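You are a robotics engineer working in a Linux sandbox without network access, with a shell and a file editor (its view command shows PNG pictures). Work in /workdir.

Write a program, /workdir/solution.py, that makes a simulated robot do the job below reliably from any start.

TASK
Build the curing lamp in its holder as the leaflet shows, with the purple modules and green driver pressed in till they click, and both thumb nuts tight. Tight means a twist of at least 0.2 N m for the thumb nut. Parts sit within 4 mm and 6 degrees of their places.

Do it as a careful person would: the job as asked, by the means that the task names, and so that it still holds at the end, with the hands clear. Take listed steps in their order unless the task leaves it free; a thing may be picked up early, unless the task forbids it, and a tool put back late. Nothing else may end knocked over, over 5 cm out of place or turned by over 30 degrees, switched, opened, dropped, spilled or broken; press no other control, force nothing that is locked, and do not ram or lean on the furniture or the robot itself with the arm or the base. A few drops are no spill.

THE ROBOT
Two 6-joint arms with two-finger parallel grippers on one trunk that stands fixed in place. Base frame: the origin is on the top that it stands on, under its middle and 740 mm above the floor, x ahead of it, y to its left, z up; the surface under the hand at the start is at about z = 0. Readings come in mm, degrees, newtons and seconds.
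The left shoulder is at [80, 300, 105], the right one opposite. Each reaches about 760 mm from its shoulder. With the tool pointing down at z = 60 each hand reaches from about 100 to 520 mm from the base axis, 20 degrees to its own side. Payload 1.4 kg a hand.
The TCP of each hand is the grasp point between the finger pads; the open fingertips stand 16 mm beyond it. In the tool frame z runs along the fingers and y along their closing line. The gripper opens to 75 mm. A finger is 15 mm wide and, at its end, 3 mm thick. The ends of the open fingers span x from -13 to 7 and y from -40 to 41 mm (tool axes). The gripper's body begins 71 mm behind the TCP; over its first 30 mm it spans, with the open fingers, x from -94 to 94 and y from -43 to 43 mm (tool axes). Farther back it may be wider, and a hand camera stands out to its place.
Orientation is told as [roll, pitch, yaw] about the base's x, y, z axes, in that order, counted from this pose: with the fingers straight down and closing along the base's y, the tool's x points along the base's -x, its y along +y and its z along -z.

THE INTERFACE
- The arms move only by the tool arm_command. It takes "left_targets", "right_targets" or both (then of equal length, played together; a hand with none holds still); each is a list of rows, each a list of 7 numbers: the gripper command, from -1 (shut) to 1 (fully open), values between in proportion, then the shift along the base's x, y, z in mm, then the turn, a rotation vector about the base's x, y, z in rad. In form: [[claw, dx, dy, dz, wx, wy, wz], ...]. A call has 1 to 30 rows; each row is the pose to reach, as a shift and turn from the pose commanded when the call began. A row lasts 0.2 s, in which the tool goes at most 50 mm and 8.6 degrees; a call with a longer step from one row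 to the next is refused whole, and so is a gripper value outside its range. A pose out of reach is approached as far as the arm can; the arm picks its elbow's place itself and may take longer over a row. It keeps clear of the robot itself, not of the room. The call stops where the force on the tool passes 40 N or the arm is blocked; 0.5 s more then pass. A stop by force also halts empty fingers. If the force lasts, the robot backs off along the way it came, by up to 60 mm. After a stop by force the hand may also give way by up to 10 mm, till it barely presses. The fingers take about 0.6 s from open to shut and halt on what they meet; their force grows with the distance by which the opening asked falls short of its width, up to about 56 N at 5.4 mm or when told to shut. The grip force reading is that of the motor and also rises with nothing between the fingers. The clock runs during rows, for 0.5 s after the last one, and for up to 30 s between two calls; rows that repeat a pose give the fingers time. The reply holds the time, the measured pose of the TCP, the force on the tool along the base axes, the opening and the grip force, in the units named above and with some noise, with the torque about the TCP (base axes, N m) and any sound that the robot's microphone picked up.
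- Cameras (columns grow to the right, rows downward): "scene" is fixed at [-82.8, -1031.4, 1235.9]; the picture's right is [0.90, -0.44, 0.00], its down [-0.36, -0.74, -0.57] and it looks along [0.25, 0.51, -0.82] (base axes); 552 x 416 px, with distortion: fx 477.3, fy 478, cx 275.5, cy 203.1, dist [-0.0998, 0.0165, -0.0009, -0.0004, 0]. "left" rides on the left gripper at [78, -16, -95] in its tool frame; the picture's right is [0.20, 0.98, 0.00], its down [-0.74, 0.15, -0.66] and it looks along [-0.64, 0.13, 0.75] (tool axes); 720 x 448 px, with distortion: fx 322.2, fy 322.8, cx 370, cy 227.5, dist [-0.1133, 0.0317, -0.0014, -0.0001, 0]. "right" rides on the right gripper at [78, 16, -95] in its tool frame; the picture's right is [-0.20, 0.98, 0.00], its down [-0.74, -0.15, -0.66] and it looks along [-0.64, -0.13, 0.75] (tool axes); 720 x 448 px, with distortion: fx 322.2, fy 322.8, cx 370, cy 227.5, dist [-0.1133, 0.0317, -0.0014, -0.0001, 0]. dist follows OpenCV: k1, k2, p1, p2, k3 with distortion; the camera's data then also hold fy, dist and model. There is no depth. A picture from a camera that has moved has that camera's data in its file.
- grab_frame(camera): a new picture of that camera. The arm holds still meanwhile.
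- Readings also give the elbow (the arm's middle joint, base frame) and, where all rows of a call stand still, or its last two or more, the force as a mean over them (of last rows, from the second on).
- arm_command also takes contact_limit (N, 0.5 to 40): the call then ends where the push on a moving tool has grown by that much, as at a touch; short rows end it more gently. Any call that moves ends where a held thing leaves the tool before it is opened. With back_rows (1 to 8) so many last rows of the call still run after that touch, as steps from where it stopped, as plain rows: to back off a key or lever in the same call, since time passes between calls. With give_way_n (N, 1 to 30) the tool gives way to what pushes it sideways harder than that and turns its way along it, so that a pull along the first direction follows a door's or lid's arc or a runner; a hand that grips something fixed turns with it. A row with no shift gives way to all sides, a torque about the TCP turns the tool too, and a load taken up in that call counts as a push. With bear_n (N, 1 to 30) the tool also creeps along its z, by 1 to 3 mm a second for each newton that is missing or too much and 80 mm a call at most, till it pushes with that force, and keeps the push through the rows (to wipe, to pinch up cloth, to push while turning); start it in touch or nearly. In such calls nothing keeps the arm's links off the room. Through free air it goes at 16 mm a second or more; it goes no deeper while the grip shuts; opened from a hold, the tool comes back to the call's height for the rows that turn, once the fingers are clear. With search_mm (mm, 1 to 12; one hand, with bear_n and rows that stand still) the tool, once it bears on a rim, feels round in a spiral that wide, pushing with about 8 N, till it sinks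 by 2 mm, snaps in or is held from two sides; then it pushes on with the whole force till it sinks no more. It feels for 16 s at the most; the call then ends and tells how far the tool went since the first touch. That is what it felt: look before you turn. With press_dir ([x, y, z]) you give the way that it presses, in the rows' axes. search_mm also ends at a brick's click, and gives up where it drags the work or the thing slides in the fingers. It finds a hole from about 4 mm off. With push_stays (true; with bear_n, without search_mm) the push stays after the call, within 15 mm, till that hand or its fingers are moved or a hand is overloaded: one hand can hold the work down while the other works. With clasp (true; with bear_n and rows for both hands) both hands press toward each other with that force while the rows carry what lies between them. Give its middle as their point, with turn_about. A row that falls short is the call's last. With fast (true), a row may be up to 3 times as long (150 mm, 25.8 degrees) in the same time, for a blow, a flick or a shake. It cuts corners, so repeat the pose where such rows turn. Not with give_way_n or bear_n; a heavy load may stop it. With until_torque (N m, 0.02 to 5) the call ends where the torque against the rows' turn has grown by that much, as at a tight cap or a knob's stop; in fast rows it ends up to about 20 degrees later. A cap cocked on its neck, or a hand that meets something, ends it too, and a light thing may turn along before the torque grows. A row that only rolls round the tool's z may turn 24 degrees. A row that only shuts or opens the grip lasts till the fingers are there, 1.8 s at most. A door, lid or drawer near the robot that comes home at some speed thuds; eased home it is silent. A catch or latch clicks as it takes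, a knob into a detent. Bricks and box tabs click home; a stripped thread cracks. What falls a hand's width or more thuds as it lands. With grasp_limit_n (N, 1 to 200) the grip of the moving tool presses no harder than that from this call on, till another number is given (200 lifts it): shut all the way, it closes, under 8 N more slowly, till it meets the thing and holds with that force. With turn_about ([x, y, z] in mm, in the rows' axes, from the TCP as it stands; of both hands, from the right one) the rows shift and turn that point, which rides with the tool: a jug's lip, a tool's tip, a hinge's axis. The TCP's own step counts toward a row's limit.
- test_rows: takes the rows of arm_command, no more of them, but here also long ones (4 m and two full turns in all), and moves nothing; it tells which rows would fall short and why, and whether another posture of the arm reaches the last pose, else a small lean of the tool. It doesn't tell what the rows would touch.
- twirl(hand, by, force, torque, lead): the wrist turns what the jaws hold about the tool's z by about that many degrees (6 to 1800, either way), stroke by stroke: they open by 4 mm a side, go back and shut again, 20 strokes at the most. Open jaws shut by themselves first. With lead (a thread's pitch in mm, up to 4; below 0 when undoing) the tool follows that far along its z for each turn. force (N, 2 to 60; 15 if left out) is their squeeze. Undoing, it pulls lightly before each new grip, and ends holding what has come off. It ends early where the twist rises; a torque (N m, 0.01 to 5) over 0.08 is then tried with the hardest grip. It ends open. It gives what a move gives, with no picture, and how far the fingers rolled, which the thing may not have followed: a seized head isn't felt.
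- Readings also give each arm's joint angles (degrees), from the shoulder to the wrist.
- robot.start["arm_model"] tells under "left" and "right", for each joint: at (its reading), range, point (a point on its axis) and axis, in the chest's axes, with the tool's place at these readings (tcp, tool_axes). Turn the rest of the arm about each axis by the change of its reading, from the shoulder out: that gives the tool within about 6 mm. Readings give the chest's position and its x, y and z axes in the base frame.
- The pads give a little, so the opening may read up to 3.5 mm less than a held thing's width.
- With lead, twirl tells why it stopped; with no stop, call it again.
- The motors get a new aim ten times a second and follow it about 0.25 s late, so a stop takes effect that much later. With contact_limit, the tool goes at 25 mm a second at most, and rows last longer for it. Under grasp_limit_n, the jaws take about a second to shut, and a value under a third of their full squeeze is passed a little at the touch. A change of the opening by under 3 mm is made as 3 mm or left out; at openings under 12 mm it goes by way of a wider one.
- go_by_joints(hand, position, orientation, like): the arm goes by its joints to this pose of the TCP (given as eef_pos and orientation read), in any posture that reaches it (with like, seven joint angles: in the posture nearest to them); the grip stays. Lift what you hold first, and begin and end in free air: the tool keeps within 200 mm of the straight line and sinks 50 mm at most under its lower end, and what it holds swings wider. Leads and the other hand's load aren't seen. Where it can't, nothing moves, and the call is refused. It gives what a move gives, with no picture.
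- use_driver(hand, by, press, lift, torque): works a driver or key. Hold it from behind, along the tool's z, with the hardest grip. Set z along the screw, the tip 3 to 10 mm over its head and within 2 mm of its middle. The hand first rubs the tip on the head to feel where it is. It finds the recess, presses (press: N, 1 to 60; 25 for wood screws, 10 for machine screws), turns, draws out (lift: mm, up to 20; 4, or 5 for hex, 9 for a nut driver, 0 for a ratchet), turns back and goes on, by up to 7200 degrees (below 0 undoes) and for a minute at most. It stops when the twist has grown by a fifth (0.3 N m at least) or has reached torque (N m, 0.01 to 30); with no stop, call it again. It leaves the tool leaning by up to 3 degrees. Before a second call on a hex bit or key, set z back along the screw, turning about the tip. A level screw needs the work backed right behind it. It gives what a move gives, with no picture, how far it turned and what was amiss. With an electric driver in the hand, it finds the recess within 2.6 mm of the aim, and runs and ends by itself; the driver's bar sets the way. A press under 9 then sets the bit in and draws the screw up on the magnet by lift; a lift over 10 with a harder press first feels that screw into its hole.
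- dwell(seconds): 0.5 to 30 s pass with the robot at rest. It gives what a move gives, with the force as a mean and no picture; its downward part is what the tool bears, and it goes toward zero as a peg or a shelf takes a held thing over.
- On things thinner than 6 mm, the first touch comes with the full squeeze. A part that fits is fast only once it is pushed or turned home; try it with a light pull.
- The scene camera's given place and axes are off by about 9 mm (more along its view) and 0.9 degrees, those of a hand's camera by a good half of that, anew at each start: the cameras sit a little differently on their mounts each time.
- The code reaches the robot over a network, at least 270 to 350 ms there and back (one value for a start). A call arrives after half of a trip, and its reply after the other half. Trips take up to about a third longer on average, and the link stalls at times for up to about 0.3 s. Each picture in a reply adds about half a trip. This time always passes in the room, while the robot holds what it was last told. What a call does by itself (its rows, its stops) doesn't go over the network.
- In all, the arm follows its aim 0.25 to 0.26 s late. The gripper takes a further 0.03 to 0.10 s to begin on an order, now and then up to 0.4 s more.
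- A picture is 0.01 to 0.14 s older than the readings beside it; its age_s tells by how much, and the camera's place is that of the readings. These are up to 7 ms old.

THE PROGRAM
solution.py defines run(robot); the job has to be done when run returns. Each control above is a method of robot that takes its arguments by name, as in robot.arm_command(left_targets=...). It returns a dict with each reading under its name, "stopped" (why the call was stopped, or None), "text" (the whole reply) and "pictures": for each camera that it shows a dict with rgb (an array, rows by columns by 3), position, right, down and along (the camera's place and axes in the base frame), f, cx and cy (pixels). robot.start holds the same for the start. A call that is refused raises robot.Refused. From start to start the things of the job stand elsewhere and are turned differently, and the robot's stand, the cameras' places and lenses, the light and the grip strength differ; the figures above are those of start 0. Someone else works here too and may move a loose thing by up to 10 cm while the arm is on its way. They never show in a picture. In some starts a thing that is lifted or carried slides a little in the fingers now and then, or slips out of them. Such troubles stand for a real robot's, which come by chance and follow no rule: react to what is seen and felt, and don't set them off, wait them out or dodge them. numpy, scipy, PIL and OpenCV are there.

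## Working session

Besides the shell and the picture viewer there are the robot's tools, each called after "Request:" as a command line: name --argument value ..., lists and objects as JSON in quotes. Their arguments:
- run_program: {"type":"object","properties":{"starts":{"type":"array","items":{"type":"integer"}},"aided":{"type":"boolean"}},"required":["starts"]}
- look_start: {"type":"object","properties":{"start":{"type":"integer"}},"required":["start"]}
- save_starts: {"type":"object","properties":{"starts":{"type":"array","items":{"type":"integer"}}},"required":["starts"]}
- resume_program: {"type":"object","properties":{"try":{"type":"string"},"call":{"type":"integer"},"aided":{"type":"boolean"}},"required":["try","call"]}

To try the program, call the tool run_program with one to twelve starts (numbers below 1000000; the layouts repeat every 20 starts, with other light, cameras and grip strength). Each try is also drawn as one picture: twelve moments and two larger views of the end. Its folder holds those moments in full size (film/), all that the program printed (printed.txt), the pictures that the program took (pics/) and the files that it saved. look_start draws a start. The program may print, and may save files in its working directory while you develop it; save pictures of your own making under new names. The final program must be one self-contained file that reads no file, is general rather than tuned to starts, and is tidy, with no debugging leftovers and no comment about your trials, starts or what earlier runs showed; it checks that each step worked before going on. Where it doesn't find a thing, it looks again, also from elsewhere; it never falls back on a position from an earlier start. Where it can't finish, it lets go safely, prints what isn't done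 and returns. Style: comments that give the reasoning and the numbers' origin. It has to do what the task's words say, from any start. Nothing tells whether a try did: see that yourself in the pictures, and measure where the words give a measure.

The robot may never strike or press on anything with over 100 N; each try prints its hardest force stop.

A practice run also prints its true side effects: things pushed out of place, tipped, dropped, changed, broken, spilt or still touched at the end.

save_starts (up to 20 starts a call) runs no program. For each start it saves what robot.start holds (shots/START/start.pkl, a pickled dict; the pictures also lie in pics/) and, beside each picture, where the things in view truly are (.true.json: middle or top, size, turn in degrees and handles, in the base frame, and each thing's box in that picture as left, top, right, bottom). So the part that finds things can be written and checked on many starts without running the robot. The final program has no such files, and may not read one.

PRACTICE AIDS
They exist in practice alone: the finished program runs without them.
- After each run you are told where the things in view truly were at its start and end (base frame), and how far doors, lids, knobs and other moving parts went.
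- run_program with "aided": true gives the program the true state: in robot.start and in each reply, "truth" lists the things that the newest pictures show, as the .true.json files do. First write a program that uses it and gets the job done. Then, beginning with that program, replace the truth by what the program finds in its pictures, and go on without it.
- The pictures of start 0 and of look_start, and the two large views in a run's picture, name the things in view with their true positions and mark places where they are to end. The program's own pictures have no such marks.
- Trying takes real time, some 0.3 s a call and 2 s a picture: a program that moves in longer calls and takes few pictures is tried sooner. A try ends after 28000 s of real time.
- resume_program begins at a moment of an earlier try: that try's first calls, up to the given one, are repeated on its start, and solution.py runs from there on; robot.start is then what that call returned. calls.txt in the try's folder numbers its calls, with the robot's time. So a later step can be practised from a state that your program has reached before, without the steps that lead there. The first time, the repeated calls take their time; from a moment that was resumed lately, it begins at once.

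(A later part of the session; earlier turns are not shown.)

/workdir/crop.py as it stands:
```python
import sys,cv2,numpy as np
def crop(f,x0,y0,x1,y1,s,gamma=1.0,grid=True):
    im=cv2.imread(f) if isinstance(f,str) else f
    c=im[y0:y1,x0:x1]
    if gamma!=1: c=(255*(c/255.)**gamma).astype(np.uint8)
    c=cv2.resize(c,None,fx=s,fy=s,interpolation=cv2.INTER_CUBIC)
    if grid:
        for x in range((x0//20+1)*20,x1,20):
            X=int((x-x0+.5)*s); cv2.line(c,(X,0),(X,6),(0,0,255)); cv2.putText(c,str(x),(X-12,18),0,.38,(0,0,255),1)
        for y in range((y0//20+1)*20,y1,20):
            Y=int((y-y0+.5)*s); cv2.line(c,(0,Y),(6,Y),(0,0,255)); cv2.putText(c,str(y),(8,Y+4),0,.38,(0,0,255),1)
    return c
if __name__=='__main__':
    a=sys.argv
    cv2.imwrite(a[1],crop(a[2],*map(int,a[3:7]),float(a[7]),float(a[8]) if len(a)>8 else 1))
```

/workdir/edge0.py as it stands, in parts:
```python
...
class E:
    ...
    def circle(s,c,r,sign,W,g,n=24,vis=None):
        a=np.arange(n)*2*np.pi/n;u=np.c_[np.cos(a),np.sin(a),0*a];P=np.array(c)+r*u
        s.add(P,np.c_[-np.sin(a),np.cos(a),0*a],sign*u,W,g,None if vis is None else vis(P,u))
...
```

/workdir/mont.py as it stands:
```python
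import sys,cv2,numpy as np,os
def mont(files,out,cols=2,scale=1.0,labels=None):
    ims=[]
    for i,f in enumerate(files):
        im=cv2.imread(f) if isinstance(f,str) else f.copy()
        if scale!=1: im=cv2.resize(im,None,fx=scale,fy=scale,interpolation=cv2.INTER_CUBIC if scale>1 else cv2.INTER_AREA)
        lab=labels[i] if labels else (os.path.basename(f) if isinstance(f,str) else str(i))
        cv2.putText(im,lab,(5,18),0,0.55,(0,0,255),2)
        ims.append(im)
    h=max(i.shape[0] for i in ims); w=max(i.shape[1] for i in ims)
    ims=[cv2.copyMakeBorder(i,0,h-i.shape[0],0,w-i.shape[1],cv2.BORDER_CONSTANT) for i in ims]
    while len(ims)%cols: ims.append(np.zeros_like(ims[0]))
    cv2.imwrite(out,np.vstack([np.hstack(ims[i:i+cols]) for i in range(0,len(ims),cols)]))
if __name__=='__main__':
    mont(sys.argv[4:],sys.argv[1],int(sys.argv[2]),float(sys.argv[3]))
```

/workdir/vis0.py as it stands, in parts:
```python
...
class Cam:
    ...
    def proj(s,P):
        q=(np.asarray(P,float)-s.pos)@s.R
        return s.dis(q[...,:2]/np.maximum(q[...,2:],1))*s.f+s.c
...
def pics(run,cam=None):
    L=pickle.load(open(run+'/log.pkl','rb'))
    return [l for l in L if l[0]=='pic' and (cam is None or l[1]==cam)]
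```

View /workdir/v/a.png

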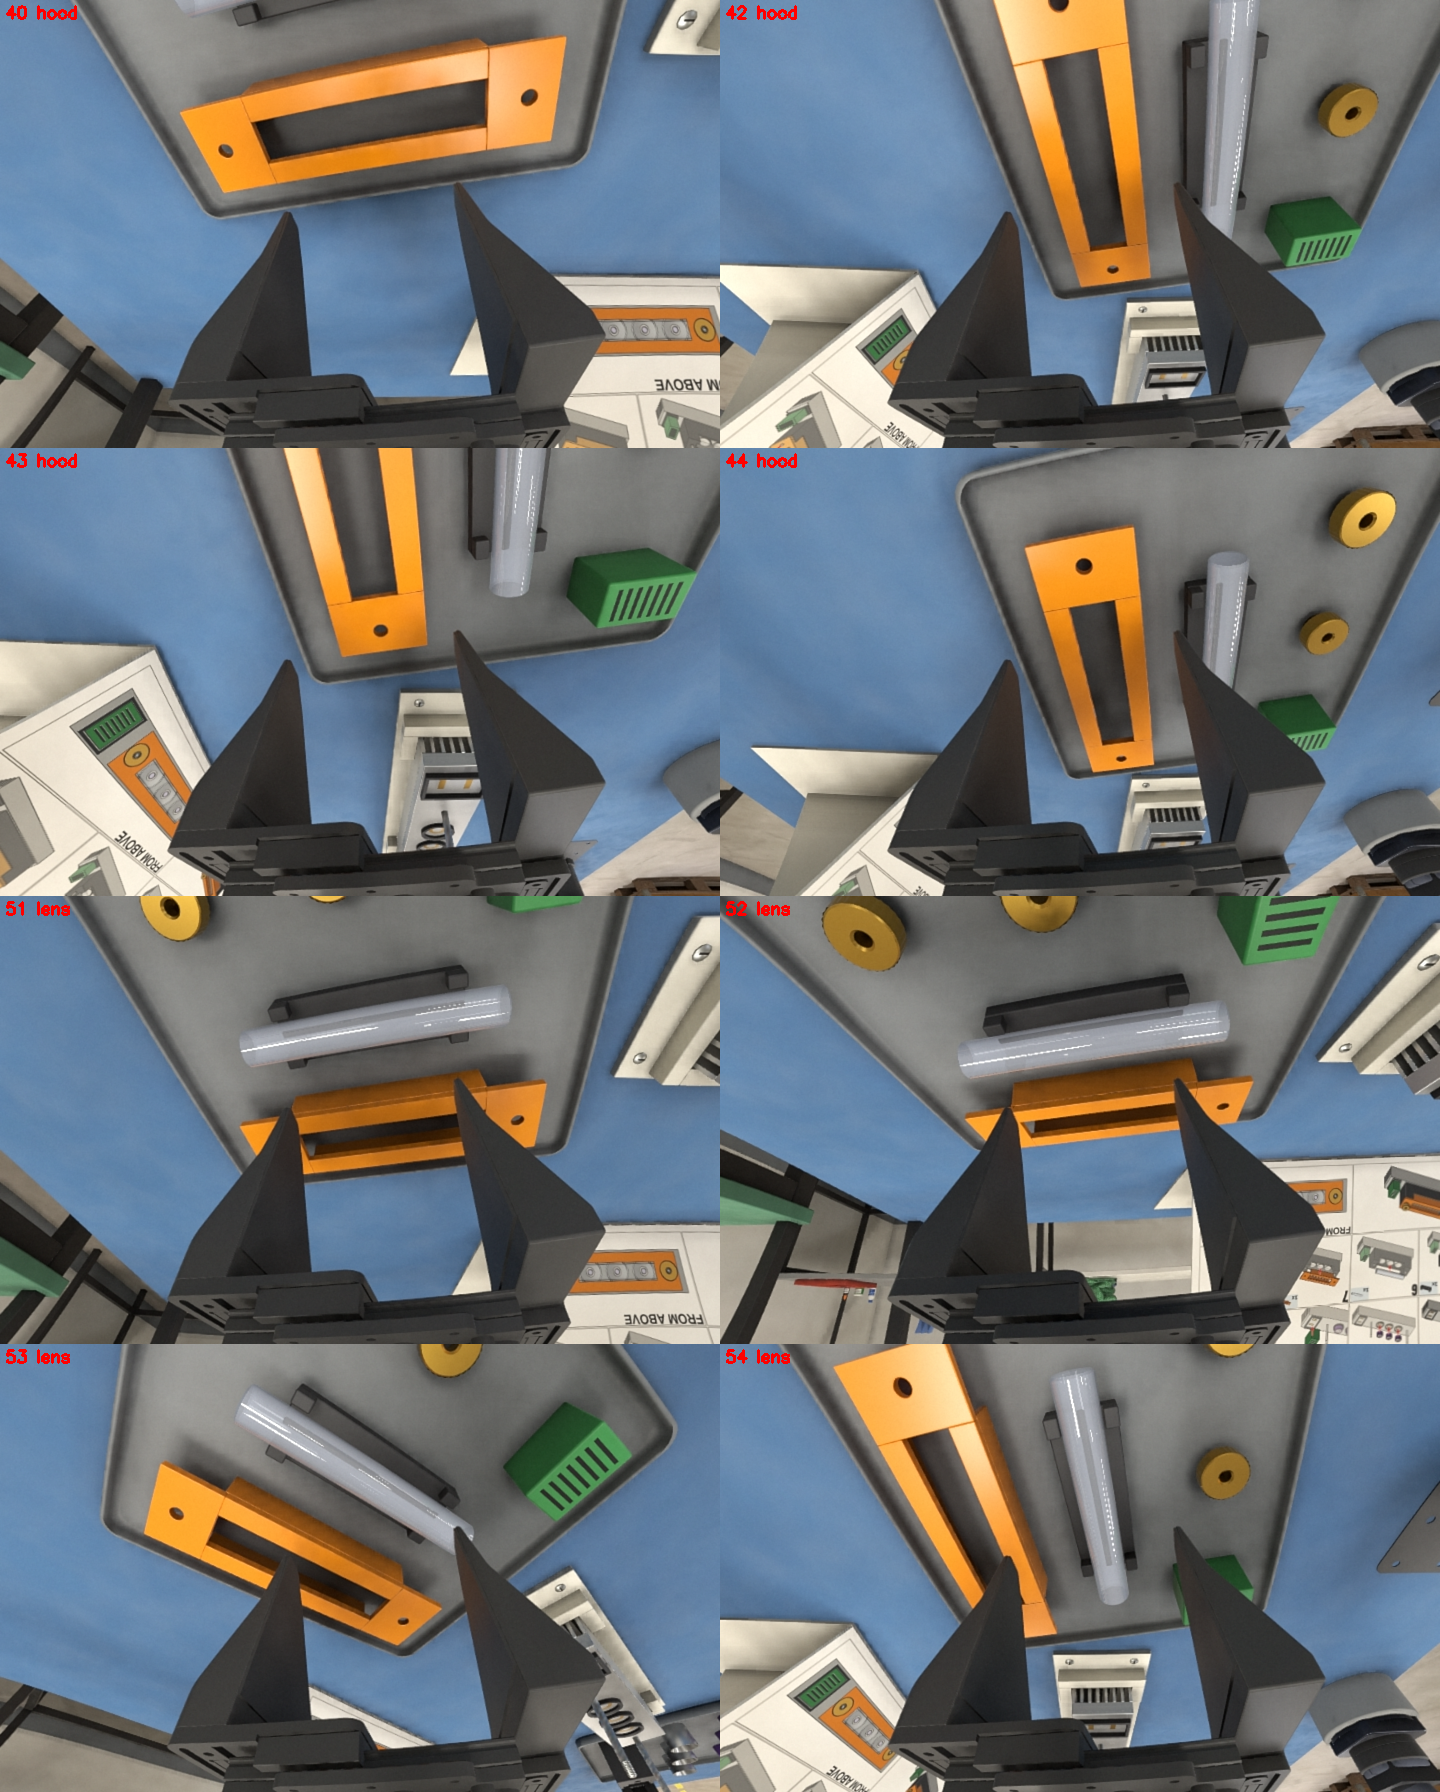

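View /workdir/v/b.png

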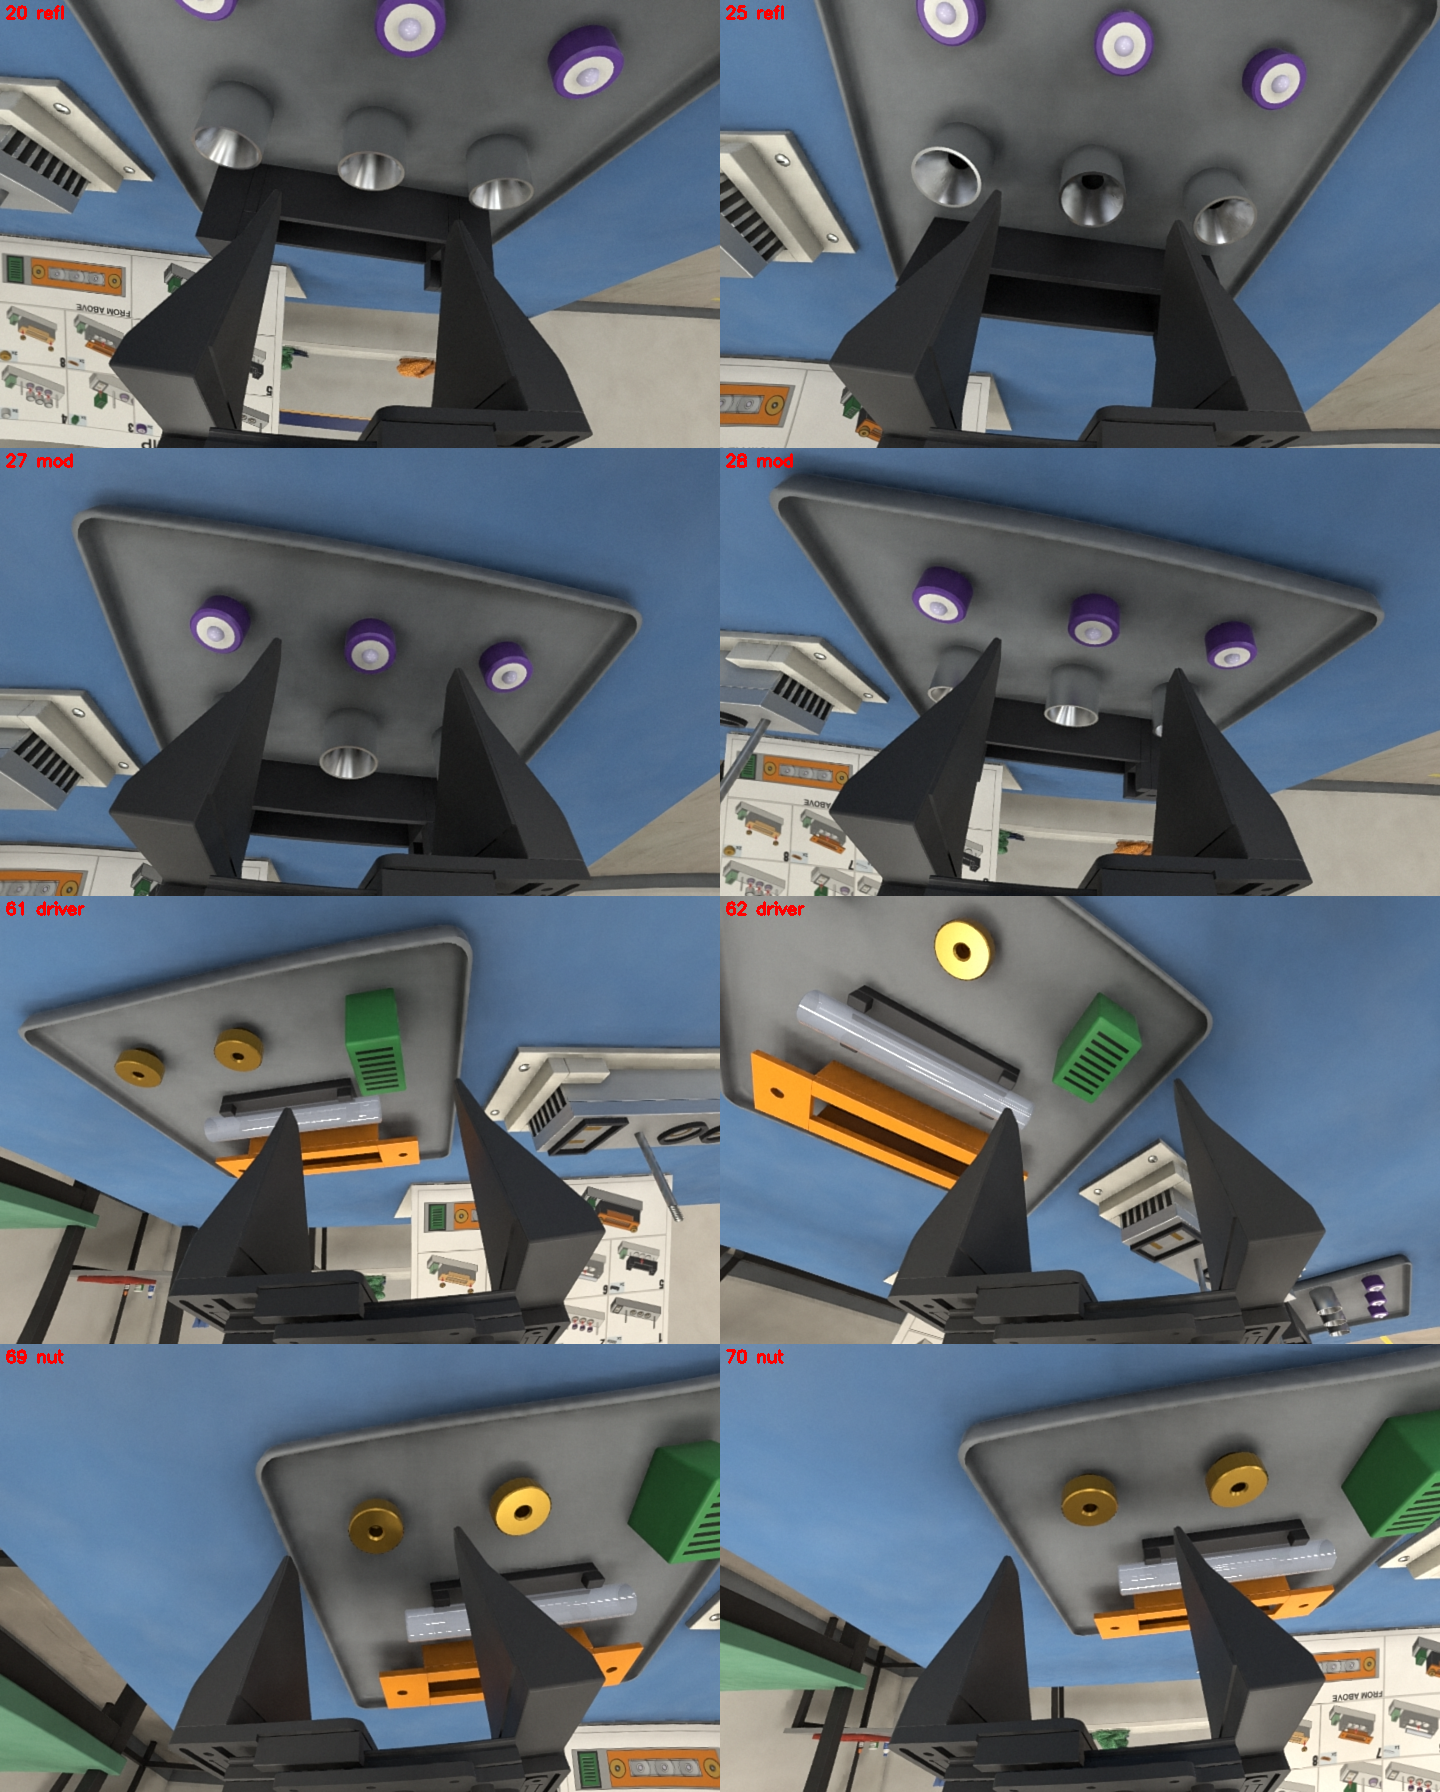

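```bash
cd /workdir; python3 -c "
from vis0 import *
from kin0 import D
from mont import mont
ims=[]
for s in range(20):
    d=pickle.load(open(f'shots/{s}/start.pkl','rb'))
    o=[]
    for h in('left','right'):
        c=Cam(d['pictures'][h]);p=np.array(d[h+'_eef_pos']);R=Rot.from_euler('xyz',d[h+'_orientation'],degrees=True).as_matrix()@D
        o+=[R.T@(c.pos-p),R.T@c.R[:,2]]
        im=c.rgb[:,:,::-1].copy()
        for y in(-38.5,38.5):
            for x in(-3,0,3):
                u=c.proj(p+R@[x,y,16]);cv2.circle(im,tuple(np.round(u).astype(int)),2,(0,0,255),-1)
        ims.append(im)
    print(s,*o)
mont(ims[:20],'v/a.png',4,0.6)
"
```

```text
0 [ 78.58 -16.52 -93.83] [-0.64  0.13  0.75] [ 78.32  16.67 -95.65] [-0.64 -0.13  0.76]
1 [ 77.36 -16.59 -94.48] [-0.64  0.13  0.75] [ 78.33  15.74 -95.74] [-0.64 -0.14  0.75]
2 [ 77.36 -15.82 -94.43] [-0.64  0.13  0.75] [ 77.61  15.54 -95.35] [-0.64 -0.13  0.75]
3 [ 77.42 -15.7  -94.45] [-0.64  0.13  0.75] [ 77.17  16.29 -95.74] [-0.64 -0.13  0.75]
4 [ 78.8  -16.53 -94.13] [-0.64  0.13  0.76] [ 78.22  17.04 -95.73] [-0.64 -0.13  0.76]
5 [ 77.61 -15.43 -93.99] [-0.64  0.13  0.75] [ 77.07  16.27 -95.82] [-0.64 -0.13  0.75]
6 [ 77.06 -16.22 -94.23] [-0.64  0.13  0.75] [ 77.7   15.14 -95.65] [-0.64 -0.14  0.75]
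7 [ 78.2  -15.85 -94.23] [-0.64  0.13  0.75] [ 77.65  16.5  -95.36] [-0.64 -0.13  0.75]
8 [ 78.31 -16.46 -94.19] [-0.64  0.13  0.76] [ 78.52  16.73 -95.47] [-0.64 -0.13  0.75]
9 [ 77.72 -15.66 -94.11] [-0.64  0.13  0.75] [ 77.1   16.37 -95.47] [-0.64 -0.13  0.75]
10 [ 77.58 -16.63 -94.24] [-0.64  0.13  0.75] [ 78.38  15.44 -95.6 ] [-0.64 -0.13  0.75]
11 [ 78.02 -15.32 -94.18] [-0.64  0.13  0.75] [ 77.39  16.37 -95.55] [-0.64 -0.13  0.75]
12 [ 78.72 -16.06 -94.1 ] [-0.64  0.13  0.75] [ 77.57  17.34 -95.98] [-0.64 -0.13  0.75]
13 [ 75.81 -14.89 -91.5 ] [-0.64  0.13  0.75] [ 77.4   17.   -95.59] [-0.64 -0.13  0.75]
14 [ 77.16 -15.96 -94.36] [-0.64  0.13  0.75] [ 77.3   15.77 -95.67] [-0.64 -0.13  0.75]
15 [ 77.59 -16.42 -94.25] [-0.64  0.13  0.75] [ 78.6   16.   -94.99] [-0.64 -0.13  0.75]
16 [ 77.53 -16.36 -94.32] [-0.64  0.13  0.75] [ 77.85  15.6  -95.26] [-0.64 -0.13  0.76]
17 [ 77.69 -17.06 -94.37] [-0.64  0.13  0.75] [ 78.87  16.   -95.62] [-0.64 -0.13  0.75]
18 [ 78.03 -15.76 -94.7 ] [-0.64  0.13  0.75] [ 77.82  16.77 -95.18] [-0.64 -0.13  0.75]
19 [ 76.95 -15.93 -94.43] [-0.64  0.13  0.75] [ 77.53  15.37 -95.69] [-0.64 -0.13  0.75]
```

View /workdir/v/a.png

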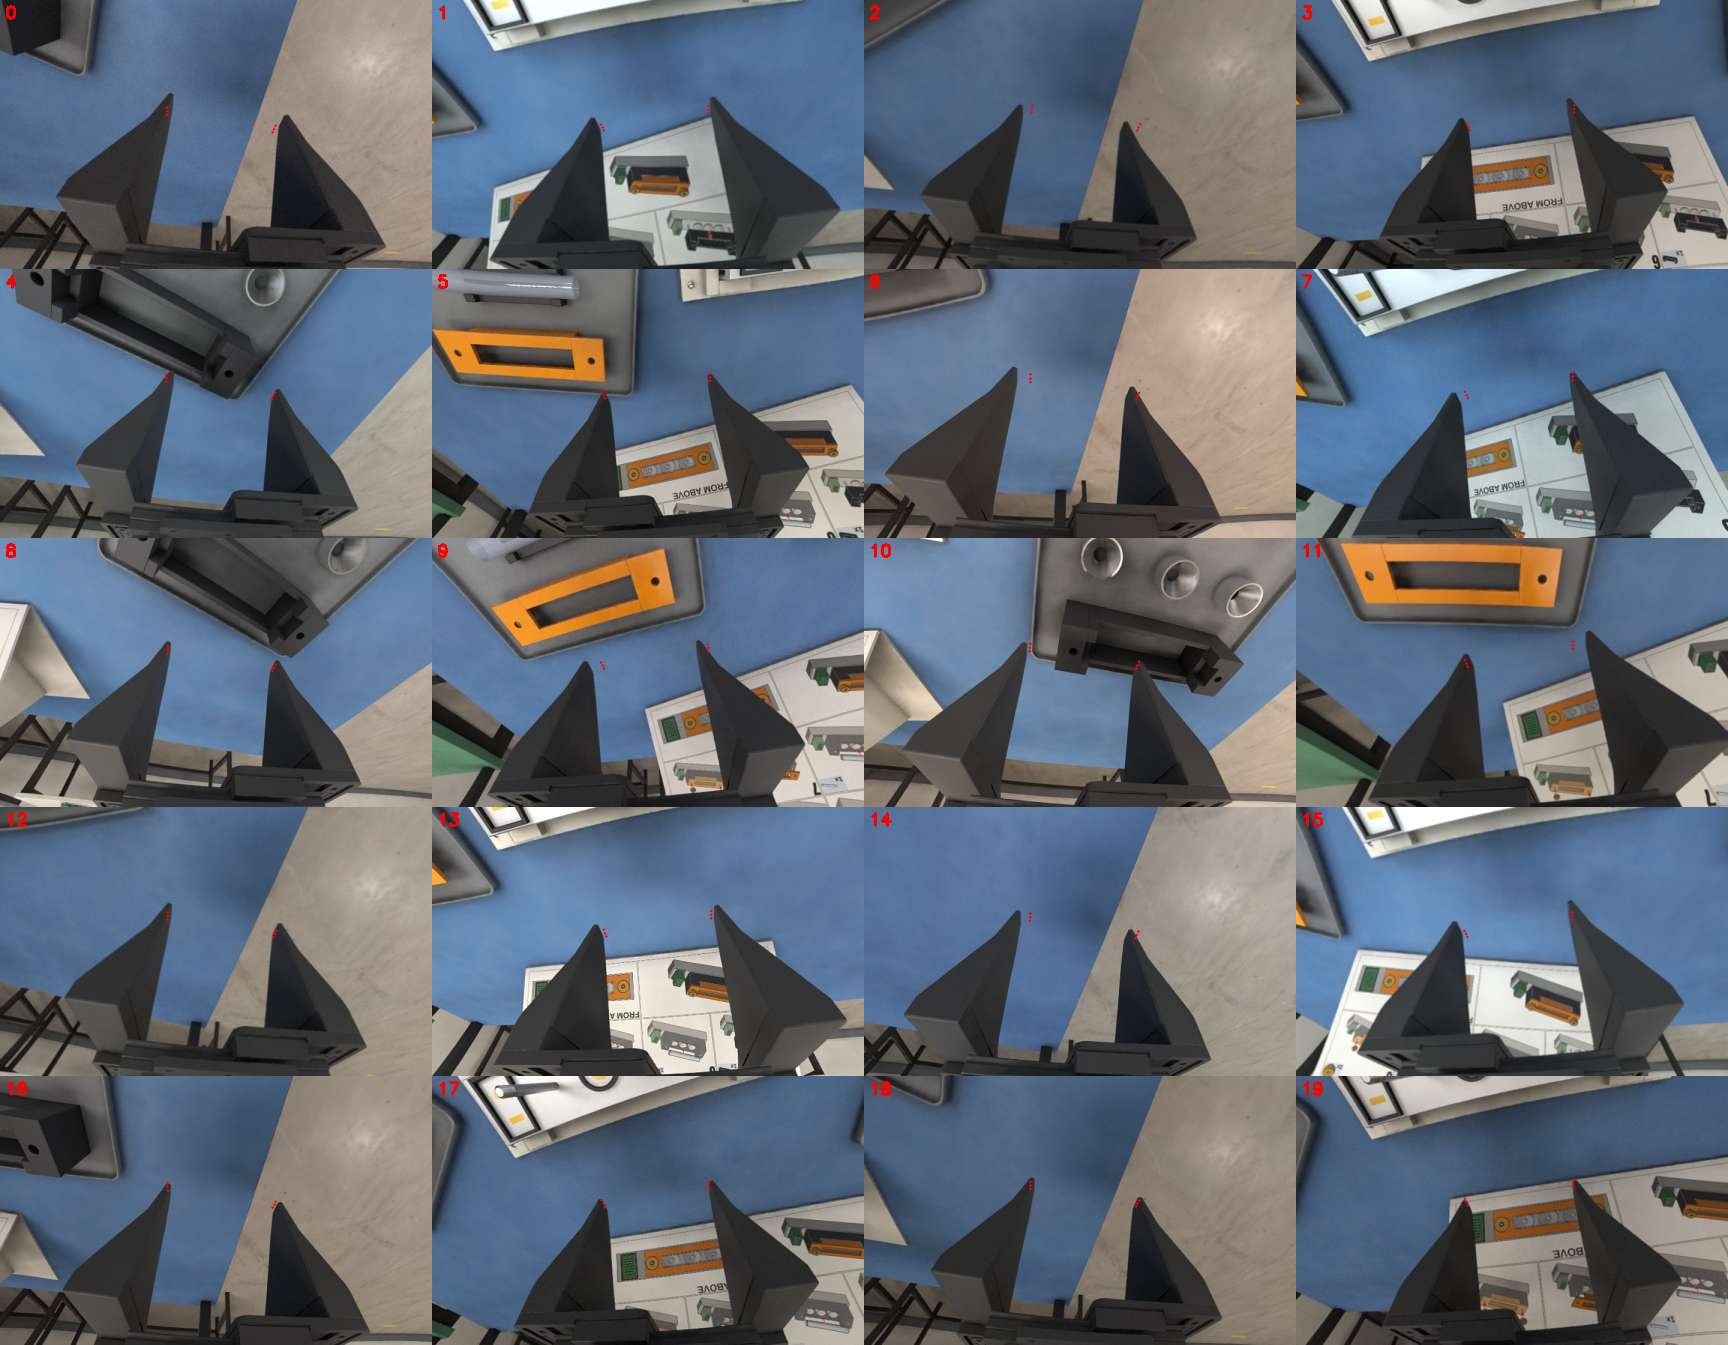

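```bash
cd /workdir; python3 -c "
from vis0 import *
from kin0 import D
for l in pics('runs/004_start0','right')[::2]+pics('runs/005_start18')[::4]:
    h=l[1];d=l[3];c=Cam(l[4]);p=np.array(d[h+'_eef_pos']);R=Rot.from_euler('xyz',d[h+'_orientation'],degrees=True).as_matrix()@D
    print(h,np.array(d[h+'_joint angles']),R.T@(c.pos-p),Rot.from_matrix(R.T@c.R).as_euler('xyz',degrees=True))
"
python3 -c "
from vis0 import *
from crop import crop
from mont import mont
P=[l for l in pics('runs/005_start18') if l[2]=='grip']
print([l[3][l[1]+'_grip_width'] for l in P])
mont([crop(P[i][4]['rgb'][:,:,::-1],90,160,630,448,2.6,.5) for i in (6,8,11)],'v/a.png',1)
"
```

```text
right [ 0.2  3.3  0.  92.3 84.  90.   0.4] [ 78.3   17.12 -95.55] [-41.03  -0.04 101.66]
right [10.9 10.6  0.  87.2 82.  89.9 10.8] [ 78.3   17.   -95.61] [-41.01  -0.04 101.74]
right [  3.9   8.7   0.   89.8  81.8  89.9 -25.7] [ 77.95  16.85 -95.63] [-41.02   0.02 101.71]
right [ 26.2   2.1   0.   97.   81.3  90.  -63.3] [ 77.18  16.7  -95.92] [-41.    -0.02 101.66]
right [  3.4  -3.9   0.  102.8  81.4  90.3 -86.5] [ 77.1   16.8  -95.31] [-41.05   0.   101.76]
right [ 0.3  4.9  0.  93.9 81.4 90.1  0. ] [ 78.25  16.84 -95.46] [-41.05  -0.07 101.67]
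right [ -9.9  -3.1   0.  101.9  81.3  90.   79.5] [ 78.66  15.72 -95.73] [-41.03  -0.06 101.68]
right [  1.4  -3.8   0.  102.6  81.7  89.9  91.1] [ 78.48  15.64 -95.67] [-41.03   0.04 101.74]
right [-0.3  3.2  0.  93.4 83.4 90.   0.2] [ 78.32  17.15 -95.7 ] [-41.05  -0.02 101.74]
right [ -0.3 -32.1   0.  127.8  64.4  89.9  -0.3] [ 78.1  16.8 -95.4] [-41.05   0.01 101.65]
right [ 31.  -32.6   0.  131.7  60.4 102.   28.7] [ 77.9   17.22 -95.83] [-41.07  -0.07 101.73]
right [ 20.9 -11.    0.  106.   80.8  91.7  20.9] [ 78.17  16.63 -95.81] [-41.01  -0.   101.7 ]
right [13.3 17.9  0.  73.2 87.7 90.4 13.3] [ 78.18  16.97 -95.89] [-41.14  -0.07 101.76]
right [-21.   -5.4   0.  101.9  82.1  90.1   8.8] [ 78.5   16.6  -95.66] [-40.99  -0.03 101.73]
right [-21.   -5.5   0.  101.9  82.1  90.1   8.8] [ 78.61  16.51 -95.52] [-41.08  -0.01 101.73]
left [-6.1  3.9  0.  92.9 83.  89.8 -5.8] [ 78.19 -15.92 -94.56] [-41.06   0.01  78.32]
left [-18.3  20.3   0.   73.5  76.6  87.1 -18.1] [ 78.19 -15.47 -94.47] [-41.06   0.01  78.35]
left [-17.4  23.8   0.   82.1  74.6  89.9  22. ] [ 78.02 -15.5  -94.65] [-41.03  -0.01  78.29]
left [-15.6  16.5   0.   91.4  71.9  89.9  24.6] [ 77.58 -15.65 -94.58] [-41.09  -0.09  78.28]
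left [ -11.3    7.3    0.   102.5   70.    90.3 -106. ] [ 78.07 -16.33 -94.19] [-41.13   0.09  78.3 ]
left [-24.8 -20.2   0.  132.7  46.6  76.5 -32. ] [ 78.57 -16.02 -94.67] [-41.06  -0.04  78.3 ]
left [-14.3   3.9   0.  109.1  67.3  89.7 -23.5] [ 78.62 -15.77 -94.32] [-41.14   0.01  78.28]
left [-33.  -25.6   0.  140.6  50.5  76.9 -41. ] [ 78.48 -15.51 -94.41] [-41.05  -0.08  78.33]
left [ 25.5   6.2   0.   92.3  81.2  89.7 -18.8] [ 78.43 -16.33 -94.39] [-41.12   0.05  78.27]
left [38.  20.4  0.  74.3 76.  91.1  7.5] [ 78.6  -16.16 -94.72] [-41.15  -0.05  78.26]
right [ 7.9 28.9  0.  78.8 72.1 89.9 -1.5] [ 77.33  16.57 -95.44] [-41.06   0.   101.73]
right [  7.   14.5   0.  100.1  65.9  90.  -92.9] [ 77.15  15.92 -95.46] [-41.02  -0.08 101.72]
right [-9.3 18.2  0.  95.2 66.8 90.2 70.1] [ 77.99  16.77 -95.43] [-41.01   0.06 101.7 ]
right [  6.8 -10.4   0.  125.5  45.2  88.9  -2.9] [ 77.22  16.47 -94.99] [-41.06   0.03 101.66]
right [ 13.1   5.4   0.  110.5  64.2  90.  -37.5] [ 77.36  16.31 -95.57] [-41.11  -0.01 101.74]
right [ 23.6  -3.    0.  117.9  65.1  89.9  13.9] [ 77.28  16.93 -95.27] [-41.13  -0.05 101.72]
right [ 31.6  -6.1   0.  120.9  65.5  90.  -18.9] [ 77.25  15.91 -95.6 ] [-41.09   0.01 101.76]
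right [-11.3  -2.6   0.  121.7  60.3  90.3 -21.1] [ 77.34  16.57 -95.53] [-41.06   0.02 101.77]
right [-10.3   0.6   0.  116.7  62.5  89.9 -19.6] [ 77.41  16.64 -95.27] [-41.14  -0.04 101.67]
right [ 52.6  30.3   0.   58.7  80.   84.9 -26.5] [ 77.1   15.7  -95.19] [-41.04  -0.1  101.7 ]
right [-29.3  22.5   0.   69.6  77.7  90.3   0.4] [ 77.84  16.83 -95.42] [-41.06   0.06 101.7 ]
right [-29.3  22.6   0.   69.7  77.5  90.3   0.5] [ 77.67  16.78 -95.38] [-41.07  -0.01 101.75]
[75.0, 60.0, 45.0, 30.0, 15.0, 0.0, 75.0, 60.0, 45.0, 30.0, 15.0, 0.0]
```

View /workdir/v/a.png

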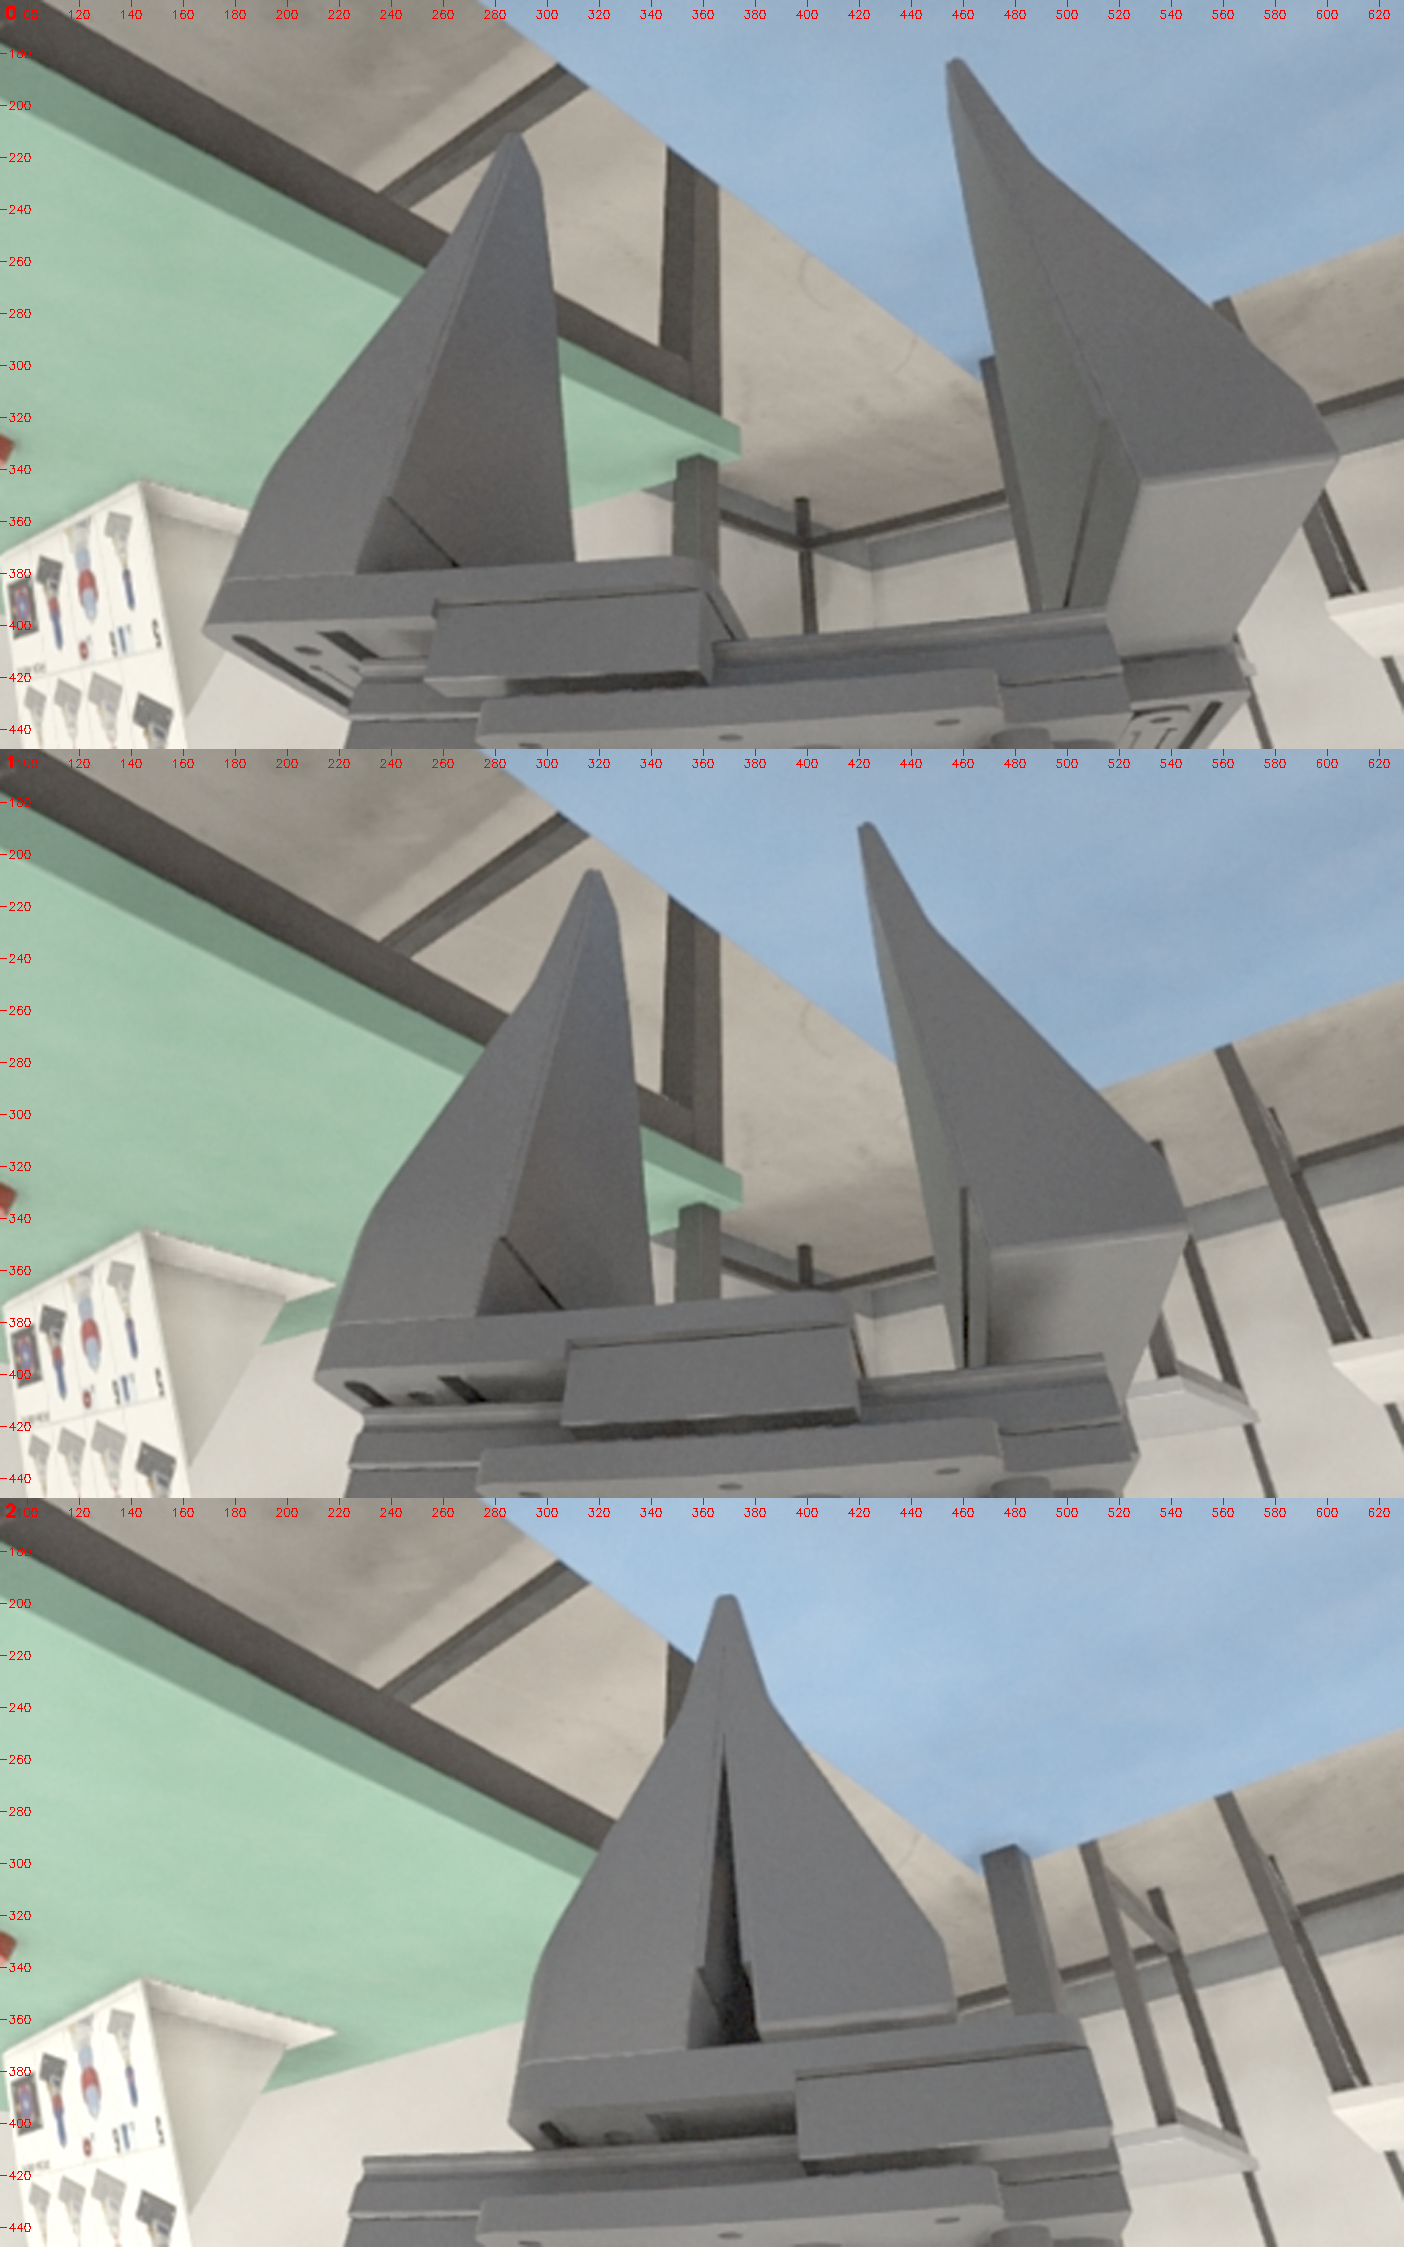

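```bash
cd /workdir; python3 -c "
from vis0 import *
from crop import crop
from mont import mont
P=pics('runs/005_start18')
I=lambda i:P[i][4]['rgb'][:,:,::-1]
mont([crop(I(7),150,0,590,240,3.2,.5),crop(I(13),160,30,600,270,3.2,.5)],'v/a.png',1)
mont([crop(I(28),340,130,420,210,6,.7),crop(I(20),540,20,630,110,5.3,.7),crop(I(25),180,115,280,215,4.8,.7),crop(I(20),185,75,285,175,4.8,.7),crop(I(70),475,95,555,175,6,.7),crop(I(61),105,135,175,205,6.8,.7),crop(I(52),90,0,200,90,4.4,.7),crop(I(43),555,85,705,195,3.2,.7),crop(I(10),485,5,585,105,4.8,.7)],'v/b.png',3)
"
```

```text
(no output)
```

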